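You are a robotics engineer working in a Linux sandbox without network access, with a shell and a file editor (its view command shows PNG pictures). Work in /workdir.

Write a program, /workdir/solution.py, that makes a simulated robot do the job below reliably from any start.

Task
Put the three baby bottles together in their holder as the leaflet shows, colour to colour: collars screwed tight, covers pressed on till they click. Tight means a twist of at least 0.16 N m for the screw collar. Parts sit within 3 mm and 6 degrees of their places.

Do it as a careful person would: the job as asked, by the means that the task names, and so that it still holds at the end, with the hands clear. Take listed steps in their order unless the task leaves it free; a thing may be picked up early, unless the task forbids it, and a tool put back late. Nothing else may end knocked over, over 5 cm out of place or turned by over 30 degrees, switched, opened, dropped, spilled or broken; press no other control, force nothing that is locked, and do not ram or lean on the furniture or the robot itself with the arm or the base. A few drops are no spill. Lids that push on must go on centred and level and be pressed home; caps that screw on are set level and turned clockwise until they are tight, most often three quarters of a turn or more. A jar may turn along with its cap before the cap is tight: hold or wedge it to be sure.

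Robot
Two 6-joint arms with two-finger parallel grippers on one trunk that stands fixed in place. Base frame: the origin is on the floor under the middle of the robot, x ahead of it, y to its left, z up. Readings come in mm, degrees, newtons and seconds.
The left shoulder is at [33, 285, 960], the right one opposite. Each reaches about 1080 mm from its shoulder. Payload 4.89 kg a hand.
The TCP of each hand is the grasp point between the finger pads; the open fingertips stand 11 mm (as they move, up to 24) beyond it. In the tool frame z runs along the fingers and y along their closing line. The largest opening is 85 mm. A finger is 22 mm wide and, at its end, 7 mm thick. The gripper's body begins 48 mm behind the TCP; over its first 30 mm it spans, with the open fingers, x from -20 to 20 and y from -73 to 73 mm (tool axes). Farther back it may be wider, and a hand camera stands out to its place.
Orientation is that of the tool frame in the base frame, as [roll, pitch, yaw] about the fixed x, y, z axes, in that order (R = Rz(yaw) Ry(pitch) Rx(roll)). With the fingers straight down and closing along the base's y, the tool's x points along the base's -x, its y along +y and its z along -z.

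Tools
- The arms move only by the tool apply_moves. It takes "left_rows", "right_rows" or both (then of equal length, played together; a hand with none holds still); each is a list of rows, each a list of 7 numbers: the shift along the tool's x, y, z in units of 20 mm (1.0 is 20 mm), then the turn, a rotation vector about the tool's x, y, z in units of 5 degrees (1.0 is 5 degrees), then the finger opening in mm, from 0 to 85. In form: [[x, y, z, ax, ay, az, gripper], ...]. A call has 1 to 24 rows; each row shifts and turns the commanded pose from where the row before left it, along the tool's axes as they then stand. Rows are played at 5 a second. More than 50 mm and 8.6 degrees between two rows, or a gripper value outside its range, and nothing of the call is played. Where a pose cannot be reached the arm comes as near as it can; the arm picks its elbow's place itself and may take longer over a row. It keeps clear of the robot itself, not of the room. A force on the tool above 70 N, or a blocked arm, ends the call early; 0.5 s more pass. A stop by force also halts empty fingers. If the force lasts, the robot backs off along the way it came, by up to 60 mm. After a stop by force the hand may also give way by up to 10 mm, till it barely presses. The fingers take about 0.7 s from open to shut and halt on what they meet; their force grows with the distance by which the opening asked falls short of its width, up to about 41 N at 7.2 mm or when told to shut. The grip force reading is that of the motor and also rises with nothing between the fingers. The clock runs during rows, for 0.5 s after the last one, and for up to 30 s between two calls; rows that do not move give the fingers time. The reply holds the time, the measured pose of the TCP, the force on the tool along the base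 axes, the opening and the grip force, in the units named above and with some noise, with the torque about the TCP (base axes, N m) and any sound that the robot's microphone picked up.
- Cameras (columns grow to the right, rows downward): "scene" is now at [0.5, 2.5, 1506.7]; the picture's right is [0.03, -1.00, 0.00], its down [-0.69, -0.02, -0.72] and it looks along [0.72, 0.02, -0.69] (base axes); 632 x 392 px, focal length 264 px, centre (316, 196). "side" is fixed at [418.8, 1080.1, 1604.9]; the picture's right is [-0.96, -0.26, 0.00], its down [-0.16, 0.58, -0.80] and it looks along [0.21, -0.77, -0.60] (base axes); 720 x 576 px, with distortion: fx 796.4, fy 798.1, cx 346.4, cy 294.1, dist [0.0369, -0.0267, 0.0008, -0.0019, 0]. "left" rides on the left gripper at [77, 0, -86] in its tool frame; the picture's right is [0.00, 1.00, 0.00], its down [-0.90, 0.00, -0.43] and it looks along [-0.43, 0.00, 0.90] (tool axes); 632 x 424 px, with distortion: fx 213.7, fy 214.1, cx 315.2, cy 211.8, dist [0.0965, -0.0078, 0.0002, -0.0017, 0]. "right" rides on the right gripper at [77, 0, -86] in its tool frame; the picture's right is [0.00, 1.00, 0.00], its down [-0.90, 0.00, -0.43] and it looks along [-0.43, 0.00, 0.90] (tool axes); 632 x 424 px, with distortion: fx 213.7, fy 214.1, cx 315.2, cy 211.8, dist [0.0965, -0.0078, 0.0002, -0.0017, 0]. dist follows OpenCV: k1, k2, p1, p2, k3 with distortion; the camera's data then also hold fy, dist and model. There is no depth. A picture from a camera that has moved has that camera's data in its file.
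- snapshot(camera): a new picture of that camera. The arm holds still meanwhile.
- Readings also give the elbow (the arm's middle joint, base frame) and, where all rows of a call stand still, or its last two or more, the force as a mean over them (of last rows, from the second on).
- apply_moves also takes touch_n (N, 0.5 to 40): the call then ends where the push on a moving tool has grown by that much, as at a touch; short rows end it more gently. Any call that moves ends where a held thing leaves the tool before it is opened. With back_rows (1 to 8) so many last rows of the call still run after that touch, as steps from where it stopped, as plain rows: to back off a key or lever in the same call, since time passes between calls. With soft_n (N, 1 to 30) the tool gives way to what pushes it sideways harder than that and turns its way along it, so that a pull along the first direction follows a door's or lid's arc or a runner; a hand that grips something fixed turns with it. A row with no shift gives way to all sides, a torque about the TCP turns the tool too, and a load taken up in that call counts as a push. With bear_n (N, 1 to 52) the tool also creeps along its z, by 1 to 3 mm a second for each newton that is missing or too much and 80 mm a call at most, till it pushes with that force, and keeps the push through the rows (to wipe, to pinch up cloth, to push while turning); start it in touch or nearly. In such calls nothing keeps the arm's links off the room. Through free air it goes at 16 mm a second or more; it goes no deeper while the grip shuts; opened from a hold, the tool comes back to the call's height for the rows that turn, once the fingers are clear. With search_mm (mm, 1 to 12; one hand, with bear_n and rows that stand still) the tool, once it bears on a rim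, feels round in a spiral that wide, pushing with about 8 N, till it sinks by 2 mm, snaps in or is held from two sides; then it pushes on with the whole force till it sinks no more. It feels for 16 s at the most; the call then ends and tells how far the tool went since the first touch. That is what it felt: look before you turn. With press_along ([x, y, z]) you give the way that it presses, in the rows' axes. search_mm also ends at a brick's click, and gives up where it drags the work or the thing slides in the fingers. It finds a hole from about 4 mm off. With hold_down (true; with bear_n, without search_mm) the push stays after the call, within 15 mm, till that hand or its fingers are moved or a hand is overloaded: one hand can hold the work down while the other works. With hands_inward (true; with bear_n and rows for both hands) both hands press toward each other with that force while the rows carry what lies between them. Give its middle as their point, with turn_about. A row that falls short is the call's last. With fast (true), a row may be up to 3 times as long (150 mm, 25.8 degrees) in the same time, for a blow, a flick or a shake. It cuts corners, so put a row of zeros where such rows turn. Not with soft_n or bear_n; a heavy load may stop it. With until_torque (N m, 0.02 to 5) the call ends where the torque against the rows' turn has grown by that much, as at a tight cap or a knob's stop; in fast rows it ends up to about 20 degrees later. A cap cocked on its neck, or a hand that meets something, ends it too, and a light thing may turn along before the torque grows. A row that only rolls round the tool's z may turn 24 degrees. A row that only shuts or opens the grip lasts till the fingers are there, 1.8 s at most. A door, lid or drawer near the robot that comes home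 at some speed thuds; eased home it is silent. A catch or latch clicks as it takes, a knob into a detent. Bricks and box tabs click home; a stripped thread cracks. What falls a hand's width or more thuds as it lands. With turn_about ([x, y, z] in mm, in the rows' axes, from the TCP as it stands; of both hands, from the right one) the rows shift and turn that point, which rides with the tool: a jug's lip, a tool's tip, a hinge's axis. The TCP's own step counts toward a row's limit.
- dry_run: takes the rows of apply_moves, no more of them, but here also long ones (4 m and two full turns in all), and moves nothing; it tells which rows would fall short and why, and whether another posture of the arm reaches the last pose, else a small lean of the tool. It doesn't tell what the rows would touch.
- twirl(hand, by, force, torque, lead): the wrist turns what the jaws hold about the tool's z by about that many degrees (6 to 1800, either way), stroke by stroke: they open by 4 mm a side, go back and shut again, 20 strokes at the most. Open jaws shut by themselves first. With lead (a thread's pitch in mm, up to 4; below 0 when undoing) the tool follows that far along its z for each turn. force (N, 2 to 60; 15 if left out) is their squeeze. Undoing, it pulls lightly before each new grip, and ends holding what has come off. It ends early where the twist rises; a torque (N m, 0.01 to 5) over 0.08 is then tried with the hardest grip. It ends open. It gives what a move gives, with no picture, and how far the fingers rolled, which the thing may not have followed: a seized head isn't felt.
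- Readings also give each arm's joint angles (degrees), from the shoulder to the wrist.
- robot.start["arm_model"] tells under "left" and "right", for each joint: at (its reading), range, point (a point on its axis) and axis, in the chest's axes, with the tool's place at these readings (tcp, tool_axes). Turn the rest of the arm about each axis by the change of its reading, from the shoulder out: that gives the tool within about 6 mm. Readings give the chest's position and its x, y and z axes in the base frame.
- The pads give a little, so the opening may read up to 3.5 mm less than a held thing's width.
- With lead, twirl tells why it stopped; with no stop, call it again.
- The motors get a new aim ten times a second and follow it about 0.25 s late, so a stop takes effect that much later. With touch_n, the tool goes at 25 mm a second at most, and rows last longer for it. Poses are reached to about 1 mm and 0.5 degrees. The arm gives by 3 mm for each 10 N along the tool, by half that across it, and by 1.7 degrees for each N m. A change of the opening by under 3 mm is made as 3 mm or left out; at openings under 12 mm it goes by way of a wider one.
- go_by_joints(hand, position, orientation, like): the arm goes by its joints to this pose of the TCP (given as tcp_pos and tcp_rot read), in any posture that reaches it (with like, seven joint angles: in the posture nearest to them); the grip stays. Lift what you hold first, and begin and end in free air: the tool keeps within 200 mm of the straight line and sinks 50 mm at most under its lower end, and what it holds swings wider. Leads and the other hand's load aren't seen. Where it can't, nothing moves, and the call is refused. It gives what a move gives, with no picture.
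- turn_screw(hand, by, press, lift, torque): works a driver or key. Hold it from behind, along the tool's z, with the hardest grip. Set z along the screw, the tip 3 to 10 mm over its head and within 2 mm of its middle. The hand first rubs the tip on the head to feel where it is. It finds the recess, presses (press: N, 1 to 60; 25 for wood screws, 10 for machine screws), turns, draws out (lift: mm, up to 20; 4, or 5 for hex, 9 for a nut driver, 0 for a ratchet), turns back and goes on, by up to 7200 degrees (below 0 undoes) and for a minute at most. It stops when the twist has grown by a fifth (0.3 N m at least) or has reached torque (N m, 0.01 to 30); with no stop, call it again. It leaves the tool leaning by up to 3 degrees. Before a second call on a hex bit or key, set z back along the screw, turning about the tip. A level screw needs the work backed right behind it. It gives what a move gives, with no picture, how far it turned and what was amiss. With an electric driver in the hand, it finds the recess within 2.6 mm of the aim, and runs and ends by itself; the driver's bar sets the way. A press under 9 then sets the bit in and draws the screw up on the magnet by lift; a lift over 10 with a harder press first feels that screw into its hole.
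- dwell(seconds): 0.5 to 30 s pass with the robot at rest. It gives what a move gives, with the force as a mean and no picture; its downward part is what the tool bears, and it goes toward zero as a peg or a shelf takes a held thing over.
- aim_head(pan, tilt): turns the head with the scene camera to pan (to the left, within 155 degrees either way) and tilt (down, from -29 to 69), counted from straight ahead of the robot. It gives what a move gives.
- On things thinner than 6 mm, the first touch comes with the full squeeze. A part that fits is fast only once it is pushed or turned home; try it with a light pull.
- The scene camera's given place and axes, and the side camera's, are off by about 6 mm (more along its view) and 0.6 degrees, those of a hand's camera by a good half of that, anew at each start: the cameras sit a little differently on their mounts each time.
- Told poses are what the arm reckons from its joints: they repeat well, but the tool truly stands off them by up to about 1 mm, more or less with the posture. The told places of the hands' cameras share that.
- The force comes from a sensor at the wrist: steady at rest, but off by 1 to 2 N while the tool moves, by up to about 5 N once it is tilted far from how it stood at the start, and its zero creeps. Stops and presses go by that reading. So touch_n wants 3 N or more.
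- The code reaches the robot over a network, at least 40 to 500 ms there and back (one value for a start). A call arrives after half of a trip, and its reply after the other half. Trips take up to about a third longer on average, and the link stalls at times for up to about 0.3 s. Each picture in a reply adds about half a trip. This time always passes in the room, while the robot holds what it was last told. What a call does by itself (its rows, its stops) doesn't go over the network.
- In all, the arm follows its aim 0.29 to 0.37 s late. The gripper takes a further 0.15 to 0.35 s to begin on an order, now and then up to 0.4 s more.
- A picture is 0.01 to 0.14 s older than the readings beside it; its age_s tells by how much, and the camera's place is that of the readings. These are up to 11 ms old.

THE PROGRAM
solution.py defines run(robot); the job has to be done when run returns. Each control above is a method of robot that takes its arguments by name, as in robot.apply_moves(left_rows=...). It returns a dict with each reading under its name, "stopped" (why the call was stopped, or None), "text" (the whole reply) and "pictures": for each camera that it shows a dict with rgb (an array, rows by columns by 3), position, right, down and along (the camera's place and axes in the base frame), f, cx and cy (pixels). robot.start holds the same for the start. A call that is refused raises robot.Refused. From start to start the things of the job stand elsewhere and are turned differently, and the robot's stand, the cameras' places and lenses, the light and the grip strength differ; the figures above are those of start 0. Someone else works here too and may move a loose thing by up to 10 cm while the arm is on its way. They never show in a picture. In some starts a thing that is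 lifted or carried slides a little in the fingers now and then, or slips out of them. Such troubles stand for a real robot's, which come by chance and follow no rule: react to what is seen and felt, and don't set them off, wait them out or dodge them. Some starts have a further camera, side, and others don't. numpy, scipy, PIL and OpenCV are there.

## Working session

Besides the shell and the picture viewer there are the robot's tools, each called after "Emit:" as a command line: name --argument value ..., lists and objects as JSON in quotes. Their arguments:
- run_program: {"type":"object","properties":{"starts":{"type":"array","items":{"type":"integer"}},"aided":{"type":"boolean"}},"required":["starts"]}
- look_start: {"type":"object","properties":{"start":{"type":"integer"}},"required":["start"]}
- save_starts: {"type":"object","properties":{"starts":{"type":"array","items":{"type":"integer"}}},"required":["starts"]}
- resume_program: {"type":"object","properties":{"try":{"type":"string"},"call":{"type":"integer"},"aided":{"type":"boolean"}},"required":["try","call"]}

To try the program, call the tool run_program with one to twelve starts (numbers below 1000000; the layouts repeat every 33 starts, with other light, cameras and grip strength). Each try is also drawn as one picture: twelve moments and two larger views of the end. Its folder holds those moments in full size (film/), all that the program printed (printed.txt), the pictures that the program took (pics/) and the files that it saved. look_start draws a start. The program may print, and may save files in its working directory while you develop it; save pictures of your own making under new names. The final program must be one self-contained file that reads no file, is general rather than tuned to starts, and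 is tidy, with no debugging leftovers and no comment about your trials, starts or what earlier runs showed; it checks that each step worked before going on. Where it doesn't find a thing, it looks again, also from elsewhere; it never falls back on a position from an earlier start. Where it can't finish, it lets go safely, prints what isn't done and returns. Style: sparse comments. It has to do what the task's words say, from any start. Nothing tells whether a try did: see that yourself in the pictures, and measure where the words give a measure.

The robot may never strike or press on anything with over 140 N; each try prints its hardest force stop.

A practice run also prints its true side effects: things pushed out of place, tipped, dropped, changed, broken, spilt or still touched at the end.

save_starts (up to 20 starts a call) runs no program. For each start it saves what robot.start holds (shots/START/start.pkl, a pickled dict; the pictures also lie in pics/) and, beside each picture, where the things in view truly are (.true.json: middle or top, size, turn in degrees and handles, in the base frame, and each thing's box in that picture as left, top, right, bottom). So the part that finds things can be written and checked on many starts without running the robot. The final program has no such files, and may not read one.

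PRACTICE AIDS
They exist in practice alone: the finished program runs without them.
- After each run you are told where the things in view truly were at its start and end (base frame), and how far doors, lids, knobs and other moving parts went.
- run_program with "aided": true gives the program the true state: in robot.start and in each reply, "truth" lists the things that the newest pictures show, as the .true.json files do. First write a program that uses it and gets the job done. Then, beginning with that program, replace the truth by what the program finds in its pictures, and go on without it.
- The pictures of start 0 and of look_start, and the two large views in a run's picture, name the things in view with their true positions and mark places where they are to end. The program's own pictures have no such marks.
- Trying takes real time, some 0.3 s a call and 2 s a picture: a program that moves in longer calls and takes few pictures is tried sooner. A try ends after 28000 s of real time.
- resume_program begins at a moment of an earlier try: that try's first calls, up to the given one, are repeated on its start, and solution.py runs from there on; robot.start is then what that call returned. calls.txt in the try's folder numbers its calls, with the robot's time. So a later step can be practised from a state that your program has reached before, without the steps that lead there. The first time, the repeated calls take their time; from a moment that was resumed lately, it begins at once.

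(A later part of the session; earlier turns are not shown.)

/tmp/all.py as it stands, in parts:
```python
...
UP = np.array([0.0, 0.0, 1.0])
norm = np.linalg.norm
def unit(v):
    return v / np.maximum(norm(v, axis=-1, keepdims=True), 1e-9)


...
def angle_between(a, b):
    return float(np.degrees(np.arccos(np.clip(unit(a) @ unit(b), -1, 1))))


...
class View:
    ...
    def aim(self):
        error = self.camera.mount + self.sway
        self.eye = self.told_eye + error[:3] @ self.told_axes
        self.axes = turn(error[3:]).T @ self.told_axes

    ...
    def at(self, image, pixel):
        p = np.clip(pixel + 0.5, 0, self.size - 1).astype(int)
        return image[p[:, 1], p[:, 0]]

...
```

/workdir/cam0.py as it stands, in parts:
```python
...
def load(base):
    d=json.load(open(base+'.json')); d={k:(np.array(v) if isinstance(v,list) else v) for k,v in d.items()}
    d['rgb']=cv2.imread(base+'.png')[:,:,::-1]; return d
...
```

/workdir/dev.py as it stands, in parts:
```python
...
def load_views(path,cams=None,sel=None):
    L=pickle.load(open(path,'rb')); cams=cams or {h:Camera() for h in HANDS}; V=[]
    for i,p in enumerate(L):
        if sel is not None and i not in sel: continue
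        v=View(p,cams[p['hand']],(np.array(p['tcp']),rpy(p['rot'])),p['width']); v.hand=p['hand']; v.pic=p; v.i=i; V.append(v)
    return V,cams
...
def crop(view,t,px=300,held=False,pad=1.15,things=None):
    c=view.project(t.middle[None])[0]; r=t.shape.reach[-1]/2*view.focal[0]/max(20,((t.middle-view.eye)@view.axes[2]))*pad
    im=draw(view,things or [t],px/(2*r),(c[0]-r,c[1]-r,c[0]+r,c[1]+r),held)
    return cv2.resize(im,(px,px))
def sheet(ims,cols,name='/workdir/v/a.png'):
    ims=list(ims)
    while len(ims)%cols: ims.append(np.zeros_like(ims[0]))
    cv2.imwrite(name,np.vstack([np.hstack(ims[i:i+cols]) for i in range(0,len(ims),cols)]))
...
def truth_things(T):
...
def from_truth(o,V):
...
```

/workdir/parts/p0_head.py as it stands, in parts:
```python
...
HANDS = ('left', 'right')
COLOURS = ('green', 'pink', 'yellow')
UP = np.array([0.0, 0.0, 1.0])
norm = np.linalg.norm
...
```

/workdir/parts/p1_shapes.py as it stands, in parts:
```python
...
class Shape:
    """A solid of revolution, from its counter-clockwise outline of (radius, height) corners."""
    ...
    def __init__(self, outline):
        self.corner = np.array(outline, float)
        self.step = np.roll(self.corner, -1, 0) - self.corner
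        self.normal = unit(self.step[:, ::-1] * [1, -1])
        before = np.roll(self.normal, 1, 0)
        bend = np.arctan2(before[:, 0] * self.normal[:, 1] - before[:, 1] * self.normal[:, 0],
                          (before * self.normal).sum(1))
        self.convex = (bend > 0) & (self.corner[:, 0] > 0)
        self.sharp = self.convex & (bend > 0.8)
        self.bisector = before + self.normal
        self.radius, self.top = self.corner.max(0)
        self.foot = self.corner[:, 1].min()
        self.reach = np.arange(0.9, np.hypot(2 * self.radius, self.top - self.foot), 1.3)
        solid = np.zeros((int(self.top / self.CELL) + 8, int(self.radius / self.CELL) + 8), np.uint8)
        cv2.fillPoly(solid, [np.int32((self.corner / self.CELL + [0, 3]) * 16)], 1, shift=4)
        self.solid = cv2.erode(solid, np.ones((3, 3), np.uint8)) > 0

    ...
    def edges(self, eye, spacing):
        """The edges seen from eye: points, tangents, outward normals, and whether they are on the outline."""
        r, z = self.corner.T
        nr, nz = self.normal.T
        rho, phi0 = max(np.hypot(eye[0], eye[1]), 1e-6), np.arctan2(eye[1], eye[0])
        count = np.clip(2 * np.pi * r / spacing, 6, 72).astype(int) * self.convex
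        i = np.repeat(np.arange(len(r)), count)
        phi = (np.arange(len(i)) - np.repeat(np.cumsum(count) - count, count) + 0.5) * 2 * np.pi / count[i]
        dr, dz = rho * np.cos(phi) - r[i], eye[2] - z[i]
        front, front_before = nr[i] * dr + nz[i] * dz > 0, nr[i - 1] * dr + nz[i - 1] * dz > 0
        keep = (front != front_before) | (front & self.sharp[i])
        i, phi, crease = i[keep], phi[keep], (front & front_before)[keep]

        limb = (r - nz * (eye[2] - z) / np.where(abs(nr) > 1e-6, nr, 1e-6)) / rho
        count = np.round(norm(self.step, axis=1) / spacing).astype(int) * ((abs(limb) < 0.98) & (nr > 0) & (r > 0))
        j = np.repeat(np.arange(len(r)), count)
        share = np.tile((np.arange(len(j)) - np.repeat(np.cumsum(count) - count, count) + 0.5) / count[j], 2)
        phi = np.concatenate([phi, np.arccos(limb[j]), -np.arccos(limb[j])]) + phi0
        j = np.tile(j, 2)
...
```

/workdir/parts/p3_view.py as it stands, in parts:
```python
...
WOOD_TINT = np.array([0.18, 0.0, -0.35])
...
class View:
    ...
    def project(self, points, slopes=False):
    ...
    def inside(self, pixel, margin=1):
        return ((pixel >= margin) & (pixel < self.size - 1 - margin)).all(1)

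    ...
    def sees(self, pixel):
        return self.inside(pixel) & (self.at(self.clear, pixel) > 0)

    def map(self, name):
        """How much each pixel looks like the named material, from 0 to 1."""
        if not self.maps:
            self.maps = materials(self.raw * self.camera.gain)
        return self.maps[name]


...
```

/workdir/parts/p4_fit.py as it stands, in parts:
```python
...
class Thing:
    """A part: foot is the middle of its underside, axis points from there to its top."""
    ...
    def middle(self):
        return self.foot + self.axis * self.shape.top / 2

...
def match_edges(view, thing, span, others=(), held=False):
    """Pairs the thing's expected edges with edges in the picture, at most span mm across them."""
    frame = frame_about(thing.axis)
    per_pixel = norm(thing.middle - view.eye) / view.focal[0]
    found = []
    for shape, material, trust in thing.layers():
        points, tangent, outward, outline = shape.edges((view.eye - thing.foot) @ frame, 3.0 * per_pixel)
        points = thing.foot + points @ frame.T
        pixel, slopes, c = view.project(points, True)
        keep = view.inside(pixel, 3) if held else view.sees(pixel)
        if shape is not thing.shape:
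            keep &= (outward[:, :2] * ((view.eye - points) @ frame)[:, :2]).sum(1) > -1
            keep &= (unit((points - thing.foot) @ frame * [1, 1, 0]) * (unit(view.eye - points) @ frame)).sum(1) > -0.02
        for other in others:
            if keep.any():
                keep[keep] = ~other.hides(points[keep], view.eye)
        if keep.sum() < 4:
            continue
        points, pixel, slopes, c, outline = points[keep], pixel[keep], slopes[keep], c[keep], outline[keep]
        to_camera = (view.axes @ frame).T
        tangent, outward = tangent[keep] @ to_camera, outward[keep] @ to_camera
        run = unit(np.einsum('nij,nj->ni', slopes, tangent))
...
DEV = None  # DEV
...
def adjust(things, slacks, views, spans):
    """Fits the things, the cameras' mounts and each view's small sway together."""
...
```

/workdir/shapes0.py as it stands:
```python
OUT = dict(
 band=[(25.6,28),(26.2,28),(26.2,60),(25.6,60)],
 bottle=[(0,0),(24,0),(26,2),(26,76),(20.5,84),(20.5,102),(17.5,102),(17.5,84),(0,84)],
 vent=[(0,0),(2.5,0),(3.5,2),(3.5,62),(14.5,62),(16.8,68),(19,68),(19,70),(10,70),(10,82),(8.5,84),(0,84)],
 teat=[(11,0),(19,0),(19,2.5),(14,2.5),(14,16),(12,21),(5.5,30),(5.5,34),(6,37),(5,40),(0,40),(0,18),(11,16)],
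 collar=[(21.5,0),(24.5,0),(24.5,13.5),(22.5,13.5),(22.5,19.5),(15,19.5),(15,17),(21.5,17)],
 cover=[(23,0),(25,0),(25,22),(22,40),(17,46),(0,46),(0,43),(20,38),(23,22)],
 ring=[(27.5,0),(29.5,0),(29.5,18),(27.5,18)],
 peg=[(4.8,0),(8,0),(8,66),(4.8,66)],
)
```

View /workdir/v/a.png

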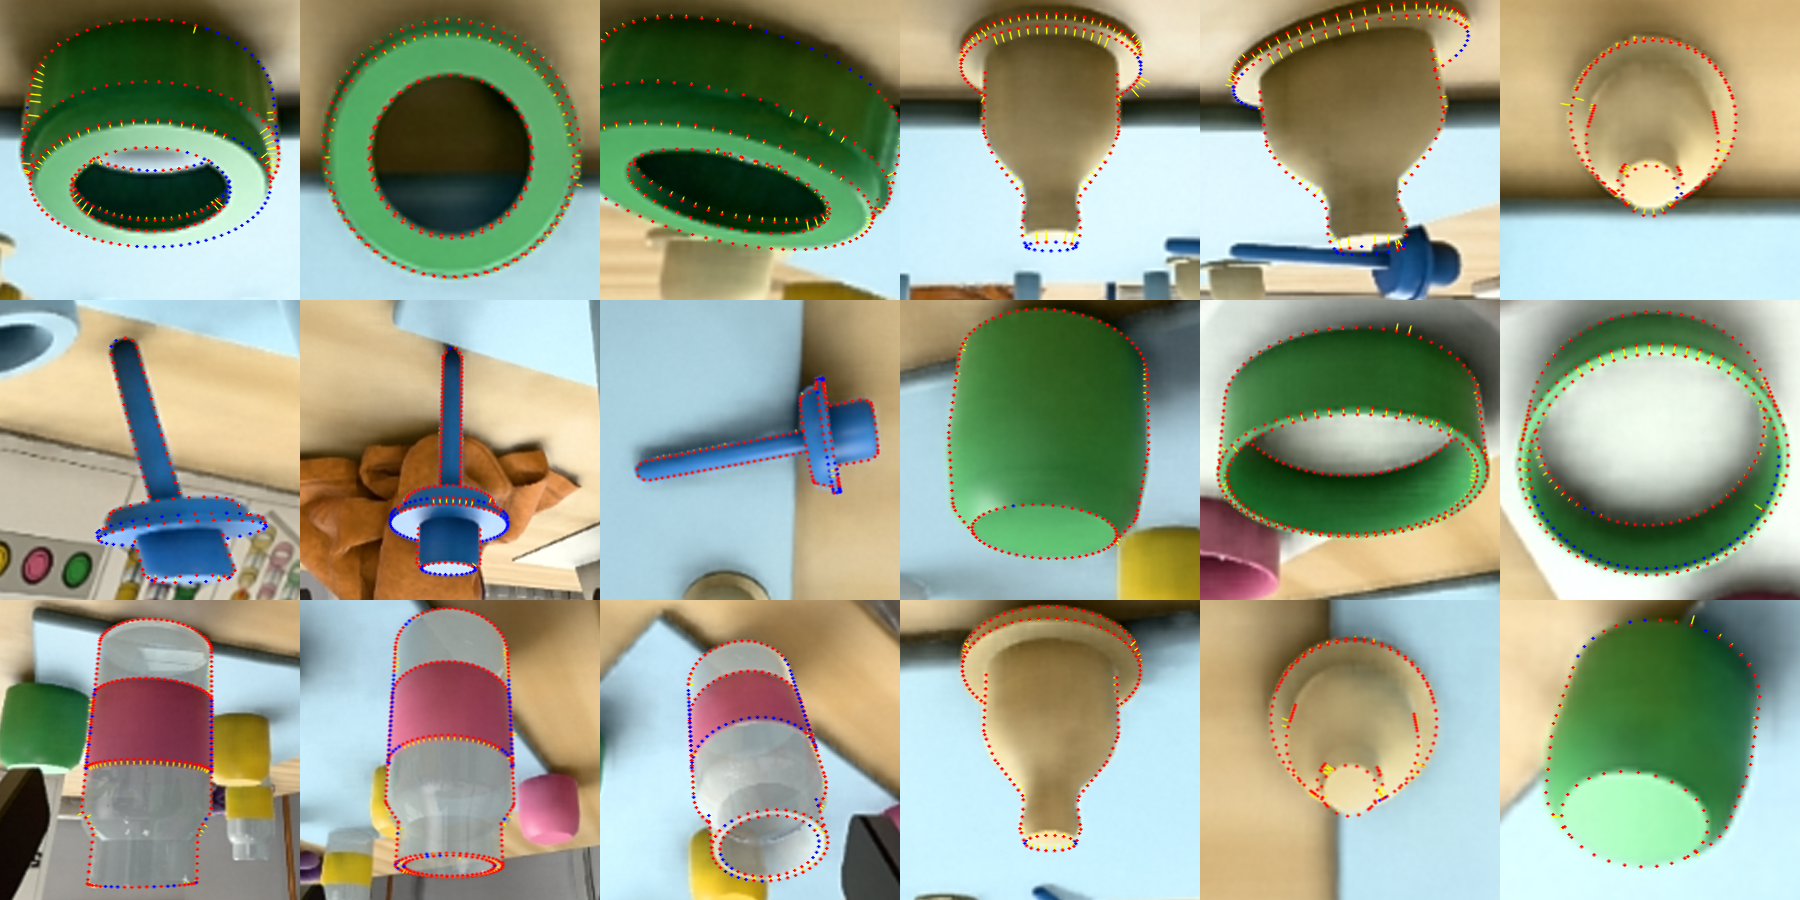

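```bash
cd /workdir && python - <<'E'
s=open('parts/p1_shapes.py').read()
s=s.replace("""        self.convex = (bend > 0) & (self.corner[:, 0] > 0)
        self.sharp = self.convex & (bend > 0.8)
        self.bisector = before + self.normal
""","""        self.convex, self.sharp = bend > 0, abs(bend) > 0.8
        self.bisector = before + self.normal
""")
s=s.replace("count = np.clip(2 * np.pi * r / spacing, 6, 72).astype(int) * self.convex","count = np.clip(2 * np.pi * r / spacing, 6, 72).astype(int) * (r > 0)")
s=s.replace("keep = (front != front_before) | (front & self.sharp[i])","keep = ((front != front_before) & self.convex[i]) | (front & front_before & self.sharp[i])")
s+='''
class Band(Shape):
    """The coloured band round a bottle, of which only the near side shows."""

    def edges(self, eye, spacing):
        points, tangent, outward, _ = super().edges(eye, spacing)
        near = (points * (eye - points))[:, :2].sum(1) > -1
        outward[abs(outward[:, 2]) > 0.5, :2] = 0
        self.dev = [d[near] for d in self.dev]  # DEV
        return points[near], tangent[near], outward[near], near[near]


class Glass(Shape):
    def edges(self, eye, spacing):
        edges = super().edges(eye, spacing)
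        bare = (edges[0][:, 2] < SHAPES['band'].foot) | (edges[0][:, 2] > SHAPES['band'].top)
        self.dev = [d[bare] for d in self.dev]  # DEV
        return [column[bare] for column in edges]

'''
open('parts/p1_shapes.py','w').write(s)
s=open('parts/p4_fit.py').read()
a=s.index("        if shape is not thing.shape:"); b=s.index("        for other in others:")
s=s[:a]+s[b:]
open('parts/p4_fit.py','w').write(s)
s=open('shapes0.py').read()
s=s.replace("band=[(25.6,28),(26.2,28),(26.2,60),(25.6,60)]","band=[(0,28),(26.2,28),(26.2,62),(0,62)]")
s=s.replace("(19,2.5),(14,2.5),(14,16),(12,21),(5.5,30),(5.5,34),(6,37),(5,40)","(19,3),(13.5,3),(13.5,16),(11.5,21),(5.5,29),(5.3,33),(6,37),(5,40)")
s=s.replace("(24.5,13.5),(22.5,13.5),(22.5,19.5),(15,19.5),(15,17)","(24.5,13.5),(22.5,13.5),(22.5,18),(21.2,19.5),(14.5,19.5),(14.5,17)")
open('shapes0.py','w').write(s)
E
cat > cal2.py <<'E'
import dev; from dev import *
from shapes0 import OUT
OUT={k:np.array(v,float) for k,v in OUT.items()}
O0={k:v.copy() for k,v in OUT.items()}
def mk(): dev.SHAPES={k:{'band':Band,'bottle':Glass}.get(k,Shape)(v) for k,v in OUT.items()}
mk()
V,cams=load_views('runs/012_start0/log.pkl',sel=range(28))
TT,m,sw=pickle.load(open('cal1.pkl','rb')); cams['right'].mount=m
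for v,s in zip(V,sw): v.sway=s; v.aim()
T=[]
for k,c,f,a,tilt,true in TT:
    t=Thing(k,c,f,a); t.tilt=tilt; t.true=true; T.append(t)
    if tilt<2: t.foot[2]={'ring':752}.get(k,748 if true[2]-t.shape.top/2>744 else 740)
for p in ((0,0),): pass
sl=[[5,5,5,10,10] if t.tilt>2 else [5,5,.02,.02,.02] for t in T]
for it in range(7):
    adjust(T,sl,V,(2,1.5))
    dev.DEV=[]
    for t in T:
        for v in V:
            if norm(v.eye-t.middle)<230 and v.inside(v.project(t.middle[None]))[0]: match_edges(v,t,1.5,[o for o in T if o is not t])
    D=dev.DEV; dev.DEV=None
    info={}
    for k,sh in dev.SHAPES.items():
        n=len(sh.corner); H=np.eye(2*n)/.6**2; g=H@(O0[k]-OUT[k]).ravel()
        for v,t,s,pix,ac,slope,off,st,idx,share,pts,outl in D:
            if s is not sh: continue
            w=slope@v.axes; rel=pts-t.foot; rad=unit(rel-np.outer(rel@t.axis,t.axis))
            a=(w*rad).sum(1); b=w@t.axis; J=np.zeros((len(a),2*n)); r=np.arange(len(a)); nx=(idx+1)%n
            J[r,2*idx]+=a*(1-share); J[r,2*idx+1]+=b*(1-share); J[r,2*nx]+=a*share; J[r,2*nx+1]+=b*share
            W=st/(1+(off/1.2)**2)**2*np.where(outl,1,.3); H+=J.T*W@J; g+=J.T@(W*off)
        d=np.linalg.solve(H,g).reshape(-1,2); d[OUT[k][:,0]==0,0]=0
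        OUT[k]+=d; info[k]=np.sqrt(np.diag(np.linalg.inv(H))).reshape(-1,2)
    mk()
    for t in T: t.shape=dev.SHAPES[t.kind]
print(cams['right'].mount, np.std([v.sway for v in V],0))
for t in T: print(t.kind,t.colour,t.true,t.middle-t.true,t.tilt,'%.1f'%angle_between(t.axis,UP))
print('ring spacing',norm(T[0].foot-T[1].foot),norm(T[2].foot-T[1].foot))
for k in OUT: print(k,' '.join('(%.1f%s,%.1f%s)'%(a,'?'*int(c>.25),b,'?'*int(d>.25)) for (a,b),(c,d) in zip(OUT[k],info[k])))
ims=[crop(V[i],T[k]) for i,k in ((15,12),(0,12),(16,12),(16,8),(15,8),(3,8),(19,7),(19,10),(12,4),(24,13),(21,0),(22,0),(26,6),(25,6),(27,6),(18,11),(9,11),(27,13))]
sheet(ims,6)
E
python cal2.py
```

```text
[ 2.38  1.37  3.22 -0.19  0.28 -0.02] [0.09 0.13 0.16 0.02 0.02 0.02]
ring green [734.68  31.18 761.  ] [-2.18 -0.63 -0.01] 0 0.0
ring pink [812.  64. 761.] [-0.17 -0.08 -0.02] 0 0.0
ring yellow [889.32  96.82 761.  ] [ 1.55  0.58 -0.02] 0 0.0
bottle green [889. 336. 799.] [ 0.73 -0.29  0.1 ] 0 0.0
vent blue [ 739. -157.  756.] [-0.46 -0.13 -0.05] 84 83.7
teat beige [ 811. -168.  768.] [-0.44 -0.05 -0.01] 0 0.0
bottle pink [619. 246. 799.] [-0.34  0.54  0.11] 0 0.0
vent blue [ 942. -209.  782.] [-0.12 -0.09  0.  ] 0 0.0
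teat beige [ 585. -248.  760.] [-0.56 -0.2  -0.01] 0 0.0
bottle yellow [867. 418. 799.] [0.69 0.11 0.1 ] 0 0.0
vent blue [ 935. -375.  782.] [-0.37 -0.21  0.  ] 0 0.0
teat beige [ 700. -395.  768.] [-0.57 -0.05  0.02] 0 0.0
collar green [ 595. -326.  755.] [-0.59  0.31  0.81] 14 14.2
cover green [713. 200. 771.] [0.34 0.57 0.01] 0 0.0
collar pink [ 616. -148.  756.] [-0.67 -0.34  0.24] 16 15.7
cover pink [628. 410. 771.] [ 0.28  1.1  -0.  ] 0 0.0
collar yellow [ 855. -432.  750.] [-0.43  0.25 -0.26] 0 0.0
cover yellow [720. 335. 771.] [ 0.63  0.9  -0.  ] 0 0.0
ring spacing 86.06234913631988 85.84711355547707
band (0.0?,28.0?) (26.0,28.0) (26.3,62.1) (0.0?,62.0?)
bottle (0.0?,0.0?) (23.7?,0.3?) (25.3,1.9?) (25.9?,76.1?) (20.5?,84.0?) (19.8,102.0) (17.8?,102.2?) (17.5?,84.0?) (0.0?,84.0?)
vent (0.0?,0.0?) (2.4?,0.0?) (3.8,2.3?) (3.9,62.1?) (14.9,62.0) (17.4?,67.7?) (19.1,68.0) (18.9,70.1) (9.9,70.1?) (9.8,81.9?) (8.2?,84.0) (0.0?,84.0?)
teat (11.0?,0.0?) (18.9,-0.2) (19.2,3.3) (14.1,3.2) (14.2,16.2?) (12.6,20.9?) (5.6,28.6?) (5.2,32.8?) (5.9,36.3?) (4.8,39.3) (0.0?,40.0?) (0.0?,18.0?) (11.0?,16.0?)
collar (21.2,0.4) (24.4,-0.1) (24.5,13.5) (22.6,13.6) (22.4,18.0?) (21.5,19.5) (14.7,19.5) (15.0,16.2) (21.5?,17.0?)
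cover (23.0?,0.0?) (24.6,-0.3) (24.8,22.3?) (22.5,40.0?) (16.9,46.0) (0.0?,46.0?) (0.0?,43.0?) (20.0?,38.0?) (23.0?,22.0?)
ring (27.3,-0.1) (29.3,0.1) (29.3,17.5) (28.1,18.0)
peg (4.8?,0.0?) (8.0?,0.0?) (8.0?,66.0?) (4.8?,66.0?)
```

View /workdir/v/a.png

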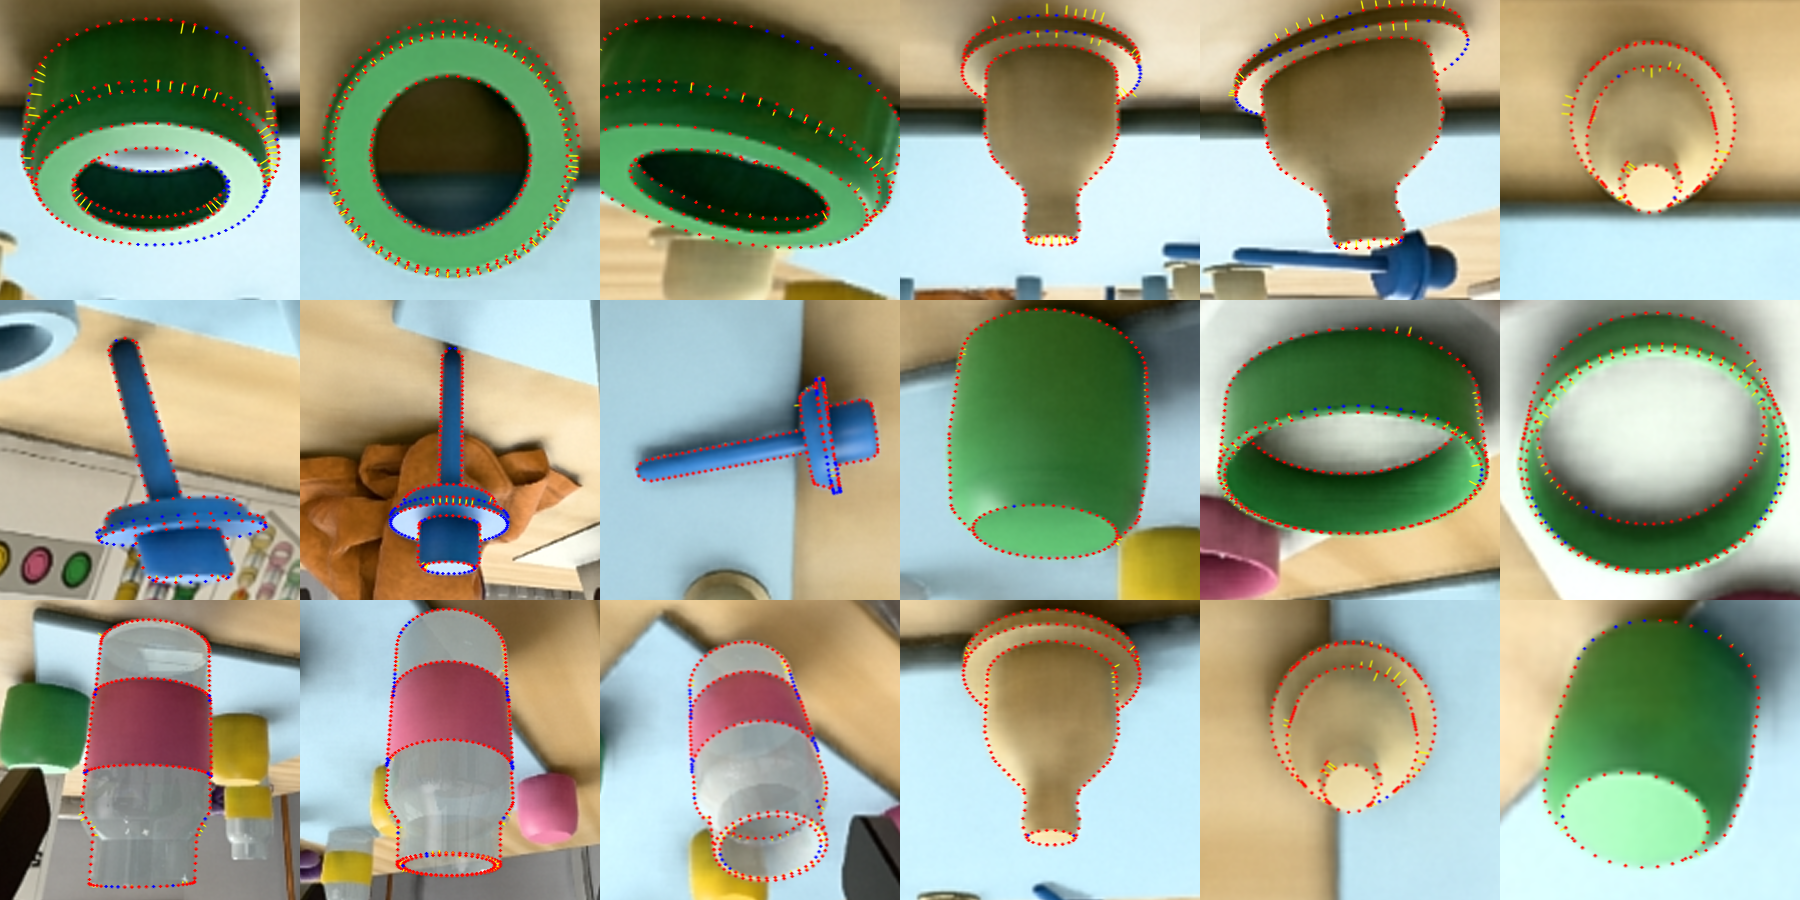

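```bash
cd /workdir && cat >> parts/p1_shapes.py <<'E'

SHAPES = dict(
    band=Band([(0, 28), (26.2, 28), (26.2, 62), (0, 62)]),
    bottle=Glass([(0, 0), (24, 0), (25.7, 2), (25.9, 76), (20.3, 84), (20, 102), (17.8, 102), (17.6, 84), (0, 84)]),
    vent=Shape([(0, 0), (2.4, 0), (3.9, 2.3), (3.9, 62), (15, 62), (17.3, 68), (19, 68), (19, 70), (10, 70), (10, 82),
                (8.2, 84), (0, 84)]),
    teat=Shape([(11, 0), (19, 0), (19, 3), (14, 3), (14, 16), (12.6, 21), (5.6, 28.6), (5.2, 33), (6, 36.5), (4.8, 39.6),
                (0, 39.6), (0, 18), (11, 16)]),
    collar=Shape([(21.3, 0), (24.5, 0), (24.5, 13.5), (22.5, 13.5), (22.5, 18.3), (21.5, 19.5), (14.8, 19.5),
                  (14.8, 16.3), (21.3, 16.3)]),
    cover=Shape([(23, 0), (24.8, 0), (24.8, 22), (22.5, 40), (17, 46), (0, 46), (0, 43), (20, 38), (23, 22)]),
    ring=Shape([(27.4, 0), (29.4, 0), (29.4, 18), (27.8, 18)]),
    peg=Shape([(4.8, 0), (8, 0), (8, 66), (4.8, 66)]))

E
sed -i 's/heading(t\[.yaw.\])\*84/heading(t["yaw"])*86/' dev.py
cat >> dev.py <<'E'
SETS={s:f'/workdir/runs/011_start{s}/log.pkl' for s in (0,1,2,4,5,6,8,9,10,11,12,13)}; SETS[7]='/workdir/runs/010_start7/log.pkl'
def all_truth(s): return json.load(open(f'/workdir/shots/{s}/pics/000_scene.true.json'))
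import json
E
ls shots/0/pics; head -c 600 shots/0/pics/*scene.true.json
cat > cal3.py <<'E'
import dev; from dev import *
ims=[];res={}
for s in sorted(SETS):
    V,cams=load_views(SETS[s])
    TR=max((v.pic['truth'] for v in V),key=len)
    T=[from_truth(o,V) for o in truth_things(TR)]
    sl=[[5,5,5,10,10] if t.tilt>2 else [5,5,5,.05,.05] for t in T]
    adjust(T,sl,V,(5,4,3,2,2))
    E=np.array([t.middle-t.true for t in T])
    print(s,len(V),cams['left'].mount,cams['right'].mount,'err mean',E.mean(0),'sd',E.std(0),'max',abs(E).max(0))
    res[s]=([(t.kind,t.colour,t.foot,t.axis,t.tilt,t.true) for t in T],{h:c.mount for h,c in cams.items()},[v.sway for v in V])
    xs=np.arange(1250,380,-2.5); ys=np.arange(780,-680,-2.5)
    P=np.stack(np.broadcast_arrays(xs[:,None],ys[None],744.),-1).reshape(-1,3)
    best=np.full(len(P),-1.); out=np.zeros((len(P),3))
    for v in V:
        px=v.project(P); q=unit(v.eye-P)[:,2]*v.sees(px)-(~v.sees(px)); u=q>best; best[u]=q[u]; out[u]=v.at(v.pic['rgb'],px[u])
    im=np.uint8(out.reshape(len(xs),len(ys),3))[:,:,::-1].copy(); cv2.putText(im,str(s),(5,20),0,.7,(0,0,255),2); ims.append(im)
pickle.dump(res,open('cal3.pkl','wb'))
sheet(ims[:12],3)
E
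time python cal3.py
```

```text
000_left.json
000_left.png
000_left.true.json
000_right.json
000_right.png
000_right.true.json
000_scene.json
000_scene.png
000_scene.true.json
000_side.json
000_side.png
000_side.true.json
{"time_s": 0.0, "things": [{"name": "bottle holder", "centre": [812.0, 64.0, 755.0], "size": [256.0, 88.0, 30.0], "yaw": 23.0, "tilt": 0, "foot_top_z": [740.0, 770.0], "box": [288, 170, 328, 215]}, {"name": "feeding bottle", "centre": [889.0, 336.0, 799.0], "size": [52.0, 52.0, 102.0], "yaw": -180.0, "tilt": 0, "foot_top_z": [748.0, 850.0], "box": [236, 158, 252, 181]}, {"name": "vent tube", "centre": [739.0, -157.0, 756.0], "size": [38.0, 38.0, 84.0], "yaw": -168.0, "tilt": 84, "foot_top_z": [729.0, 783.0], "box": [350, 199, 371, 208]}, {"name": "rubber teat", "centre": [811.0, -168.0, 768.0]0 12 [ 0.78  0.77  1.32  0.19  0.08 -0.3 ] [ 2.79  1.93  2.83 -0.05  0.14 -0.13] err mean [-0.6  -0.68 -1.31] sd [0.79 0.59 1.97] max [1.46 2.27 8.9 ]
1 12 [ 0.27  1.9   5.78  0.1  -0.02 -0.21] [-1.2   1.38  3.98  0.2   0.1   0.08] err mean [ 0.91  0.35 -0.09] sd [0.49 0.32 0.83] max [2.13 1.11 2.07]
2 12 [ 1.99  1.93  1.98 -0.27 -0.06  0.14] [ 3.82 -1.33  5.72  0.07  0.04 -0.12] err mean [ 0.51  0.56 -1.03] sd [0.63 0.79 0.93] max [1.78 2.07 3.61]
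4 12 [-0.3   2.6   1.07  0.18 -0.15  0.1 ] [-0.99  0.58  6.4  -0.14  0.36 -0.24] err mean [ 0.26 -0.63 -2.49] sd [0.45 0.4  0.45] max [1.01 1.4  3.11]
5 12 [ 1.87  1.27  5.98  0.08 -0.13 -0.15] [-2.27  1.3   6.01 -0.06  0.09  0.22] err mean [ 0.57  1.15 -0.54] sd [0.33 0.33 0.81] max [1.14 1.69 1.88]
6 12 [-0.58 -0.27 -9.19  0.24 -0.02 -0.05] [-2.01 -1.38  4.27  0.15 -0.19  0.05] err mean [0.53 0.88 1.69] sd [0.27 0.58 1.11] max [1.   1.94 3.45]
7 12 [-1.27 -2.46 -5.09  0.31  0.21 -0.25] [-3.71  2.61 -1.94  0.28 -0.06  0.01] err mean [ 0.2  -1.48  1.51] sd [0.43 0.41 0.43] max [0.79 2.04 2.16]
8 12 [ 2.05 -0.09  3.73 -0.11 -0.52  0.2 ] [-2.82  6.28  0.15  0.12 -0.04  0.17] err mean [-0.24 -1.61 -2.28] sd [0.56 0.52 2.91] max [1.3  2.38 9.07]
9 12 [ 0.56 -1.71 -6.4  -0.42  0.28 -0.06] [-1.42 -0.69  3.13  0.17  0.08 -0.15] err mean [-0.86 -0.31  0.68] sd [0.34 0.28 0.56] max [1.6  0.89 1.56]
10 12 [ 4.77  1.69  3.09  0.35 -0.04 -0.15] [ 5.12  0.87 -5.64  0.14  0.16 -0.32] err mean [ 0.14 -0.46 -0.36] sd [0.62 1.17 0.66] max [1.77 2.71 1.39]
11 12 [ 0.14  1.68  2.27 -0.05 -0.2  -0.14] [ 3.46 -1.1   7.52 -0.42 -0.14  0.  ] err mean [ 0.58  0.71 -0.12] sd [0.44 0.53 0.53] max [1.42 1.58 0.95]
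12 12 [-0.11 -1.21 -4.41  0.03 -0.01 -0.11] [-0.75  0.02  0.74  0.02  0.    0.05] err mean [-0.51  1.   -0.46] sd [0.53 0.38 0.61] max [1.48 1.69 1.41]
13 12 [-0.37  0.25  4.24 -0.33 -0.14  0.18] [ 2.93 -1.07 -0.01 -0.09  0.05 -0.04] err mean [ 0.36 -0.13 -1.34] sd [0.41 0.6  0.41] max [1.02 1.3  2.07]
real	0m41.477s
user	0m46.550s
sys	0m0.412s
```

View /workdir/v/a.png

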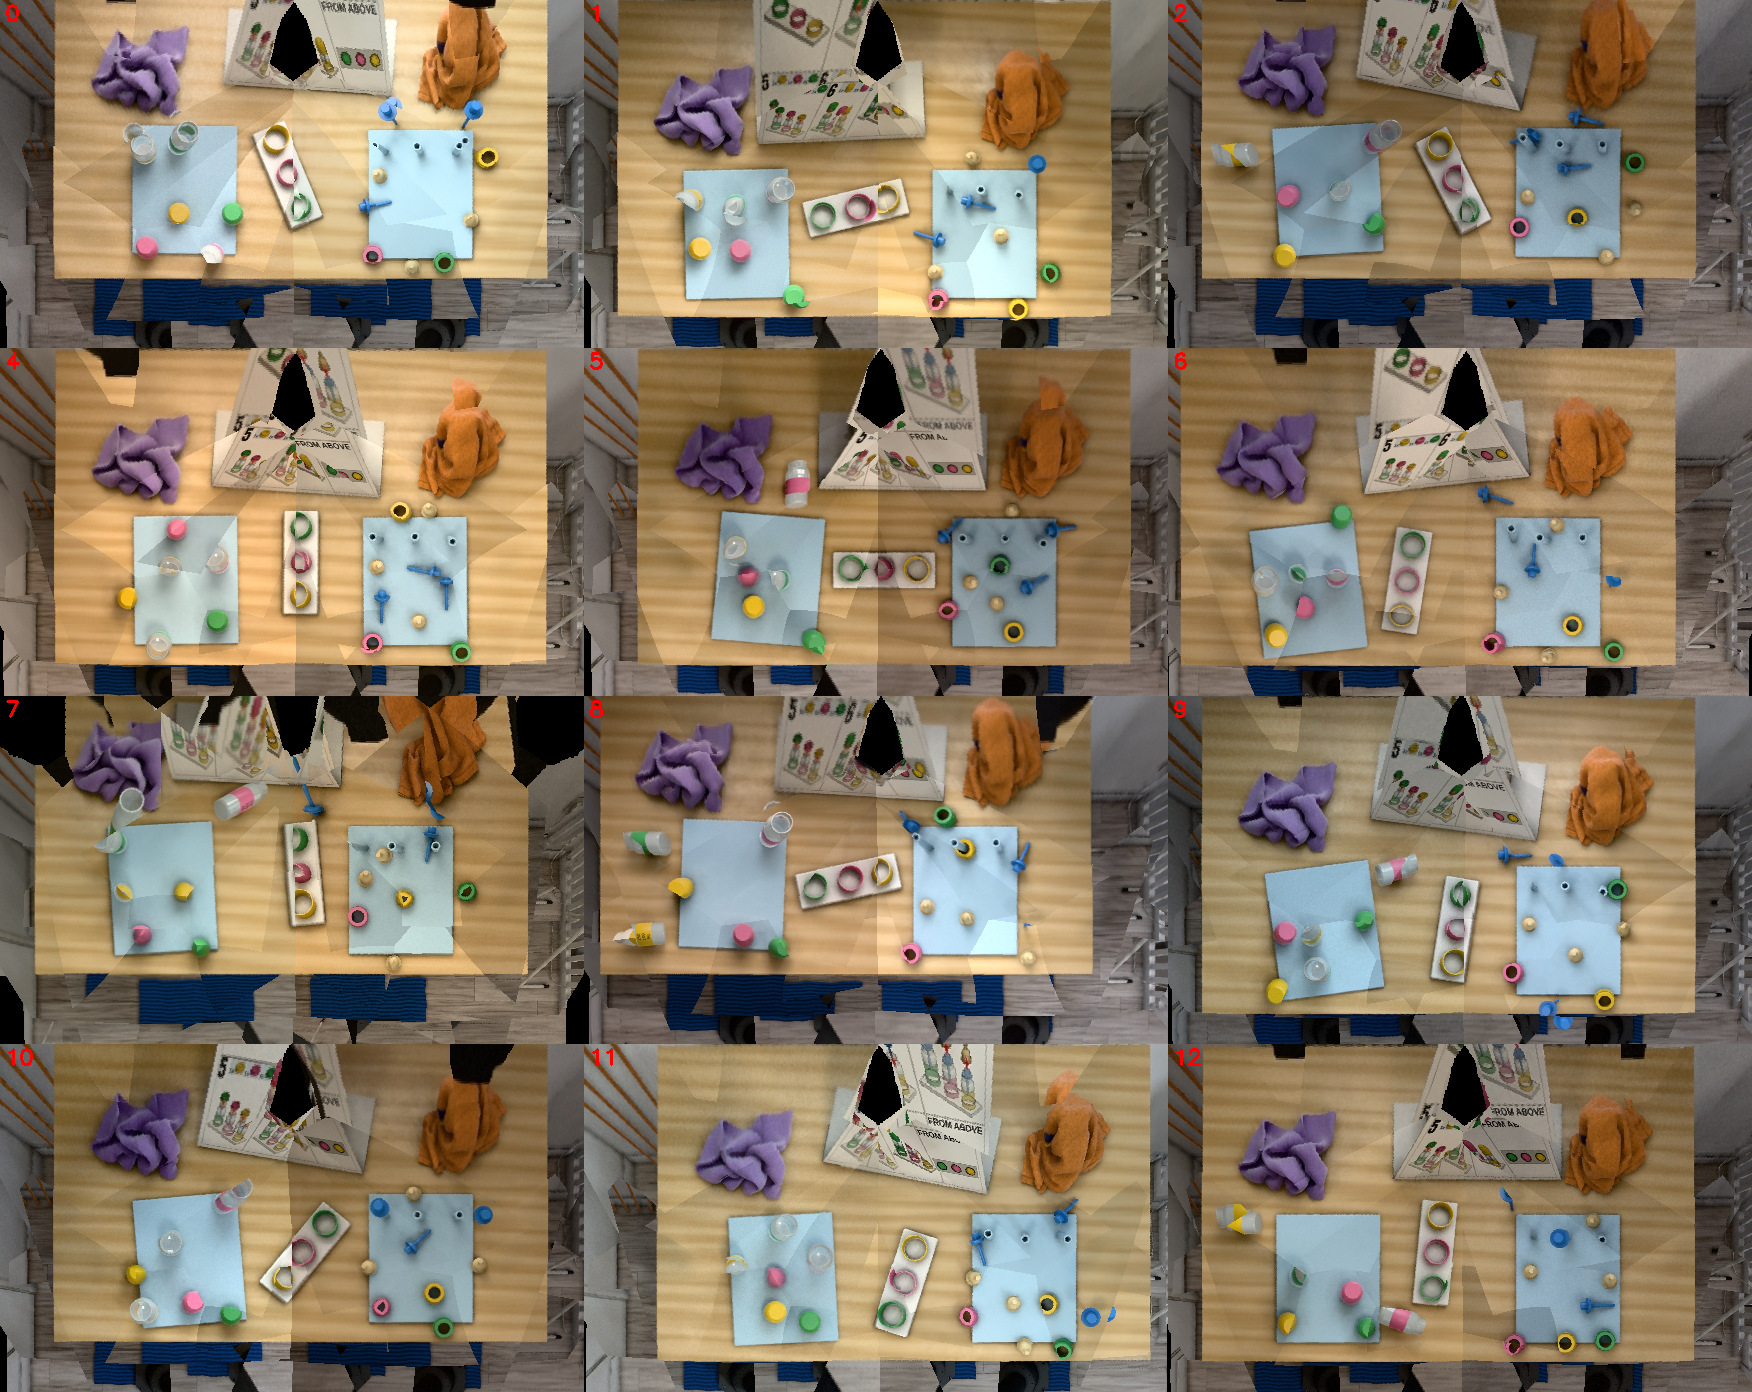

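```bash
cd /workdir && cat >> parts/p3_view.py <<'E'

def balance(views):
    """Sets the camera's colour gains so that the table's wood has its usual tint."""
    spots = np.stack(np.meshgrid(np.arange(500, 1000, 8.0), np.arange(-600, 700, 8.0), TABLE), -1).reshape(-1, 3)
    tints = []
    for view in views:
        pixel = view.project(spots)
        rgb = view.at(view.raw, pixel[view.sees(pixel)]) + 2
        tint = np.log(rgb / rgb[:, 1:2])
        tints.append(tint[(abs(tint - WOOD_TINT) < 0.18).all(1) & (rgb[:, 0] > 60) & (rgb[:, 0] < 245)])
    views[0].camera.gain = np.float32(np.exp(WOOD_TINT - np.median(np.vstack(tints), 0)))
    for view in views:
        view.maps = {}

E
sed -i "s/^UP = np.array/TABLE, MAT, PLATE = 740.0, 748.0, 752.0\nUP = np.array/" parts/p0_head.py
cat >> dev.py <<'E'
def survey(s,cal=True):
    V,cams=load_views(SETS[s])
    for h in HANDS: balance([v for v in V if v.hand==h])
    T=None
    if cal:
        TT,m,sw=pickle.load(open('/workdir/cal3.pkl','rb'))[s]
        for h in HANDS: cams[h].mount=m[h]
        for v,w in zip(V,sw): v.sway=w; v.aim()
        T=[]
        for k,c,f,a,tilt,true in TT:
            t=Thing(k,c,f,a); t.tilt=tilt; t.true=true; T.append(t)
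    return V,cams,T
def show_maps(v):
    out=np.zeros(v.raw.shape,np.float32)
    for k,c in dict(green=(0,255,0),pink=(200,80,255),yellow=(0,255,255),blue=(255,60,0),beige=(20,50,80),rubber=(235,205,175),mat=(90,70,30),glass=(50,50,50),cloth=(0,0,150)).items(): out+=v.map(k)[...,None]*np.float32(c)
    return np.uint8(np.clip(out,0,255))
E
python - <<'E'
import dev; from dev import *
ims=[]
for s,i in ((0,1),(1,7),(5,1),(6,1),(8,3),(9,5),(10,1),(11,9),(2,0),(12,6),(13,1),(6,2)):
    V,cams,T=survey(s); v=V[i]; ims.append(show_maps(v)); print(s,cams[v.hand].gain)
sheet(ims,3)
E
```

```text
0 [1.04 1.   0.97]
1 [0.99 1.   1.07]
5 [0.93 1.   1.08]
6 [0.97 1.   1.01]
8 [1.01 1.   0.96]
9 [1.02 1.   0.96]
10 [0.97 1.   1.05]
11 [1.04 1.   0.98]
2 [0.99 1.   1.01]
12 [0.99 1.   1.03]
13 [1.02 1.   0.96]
6 [0.97 1.   1.02]
```

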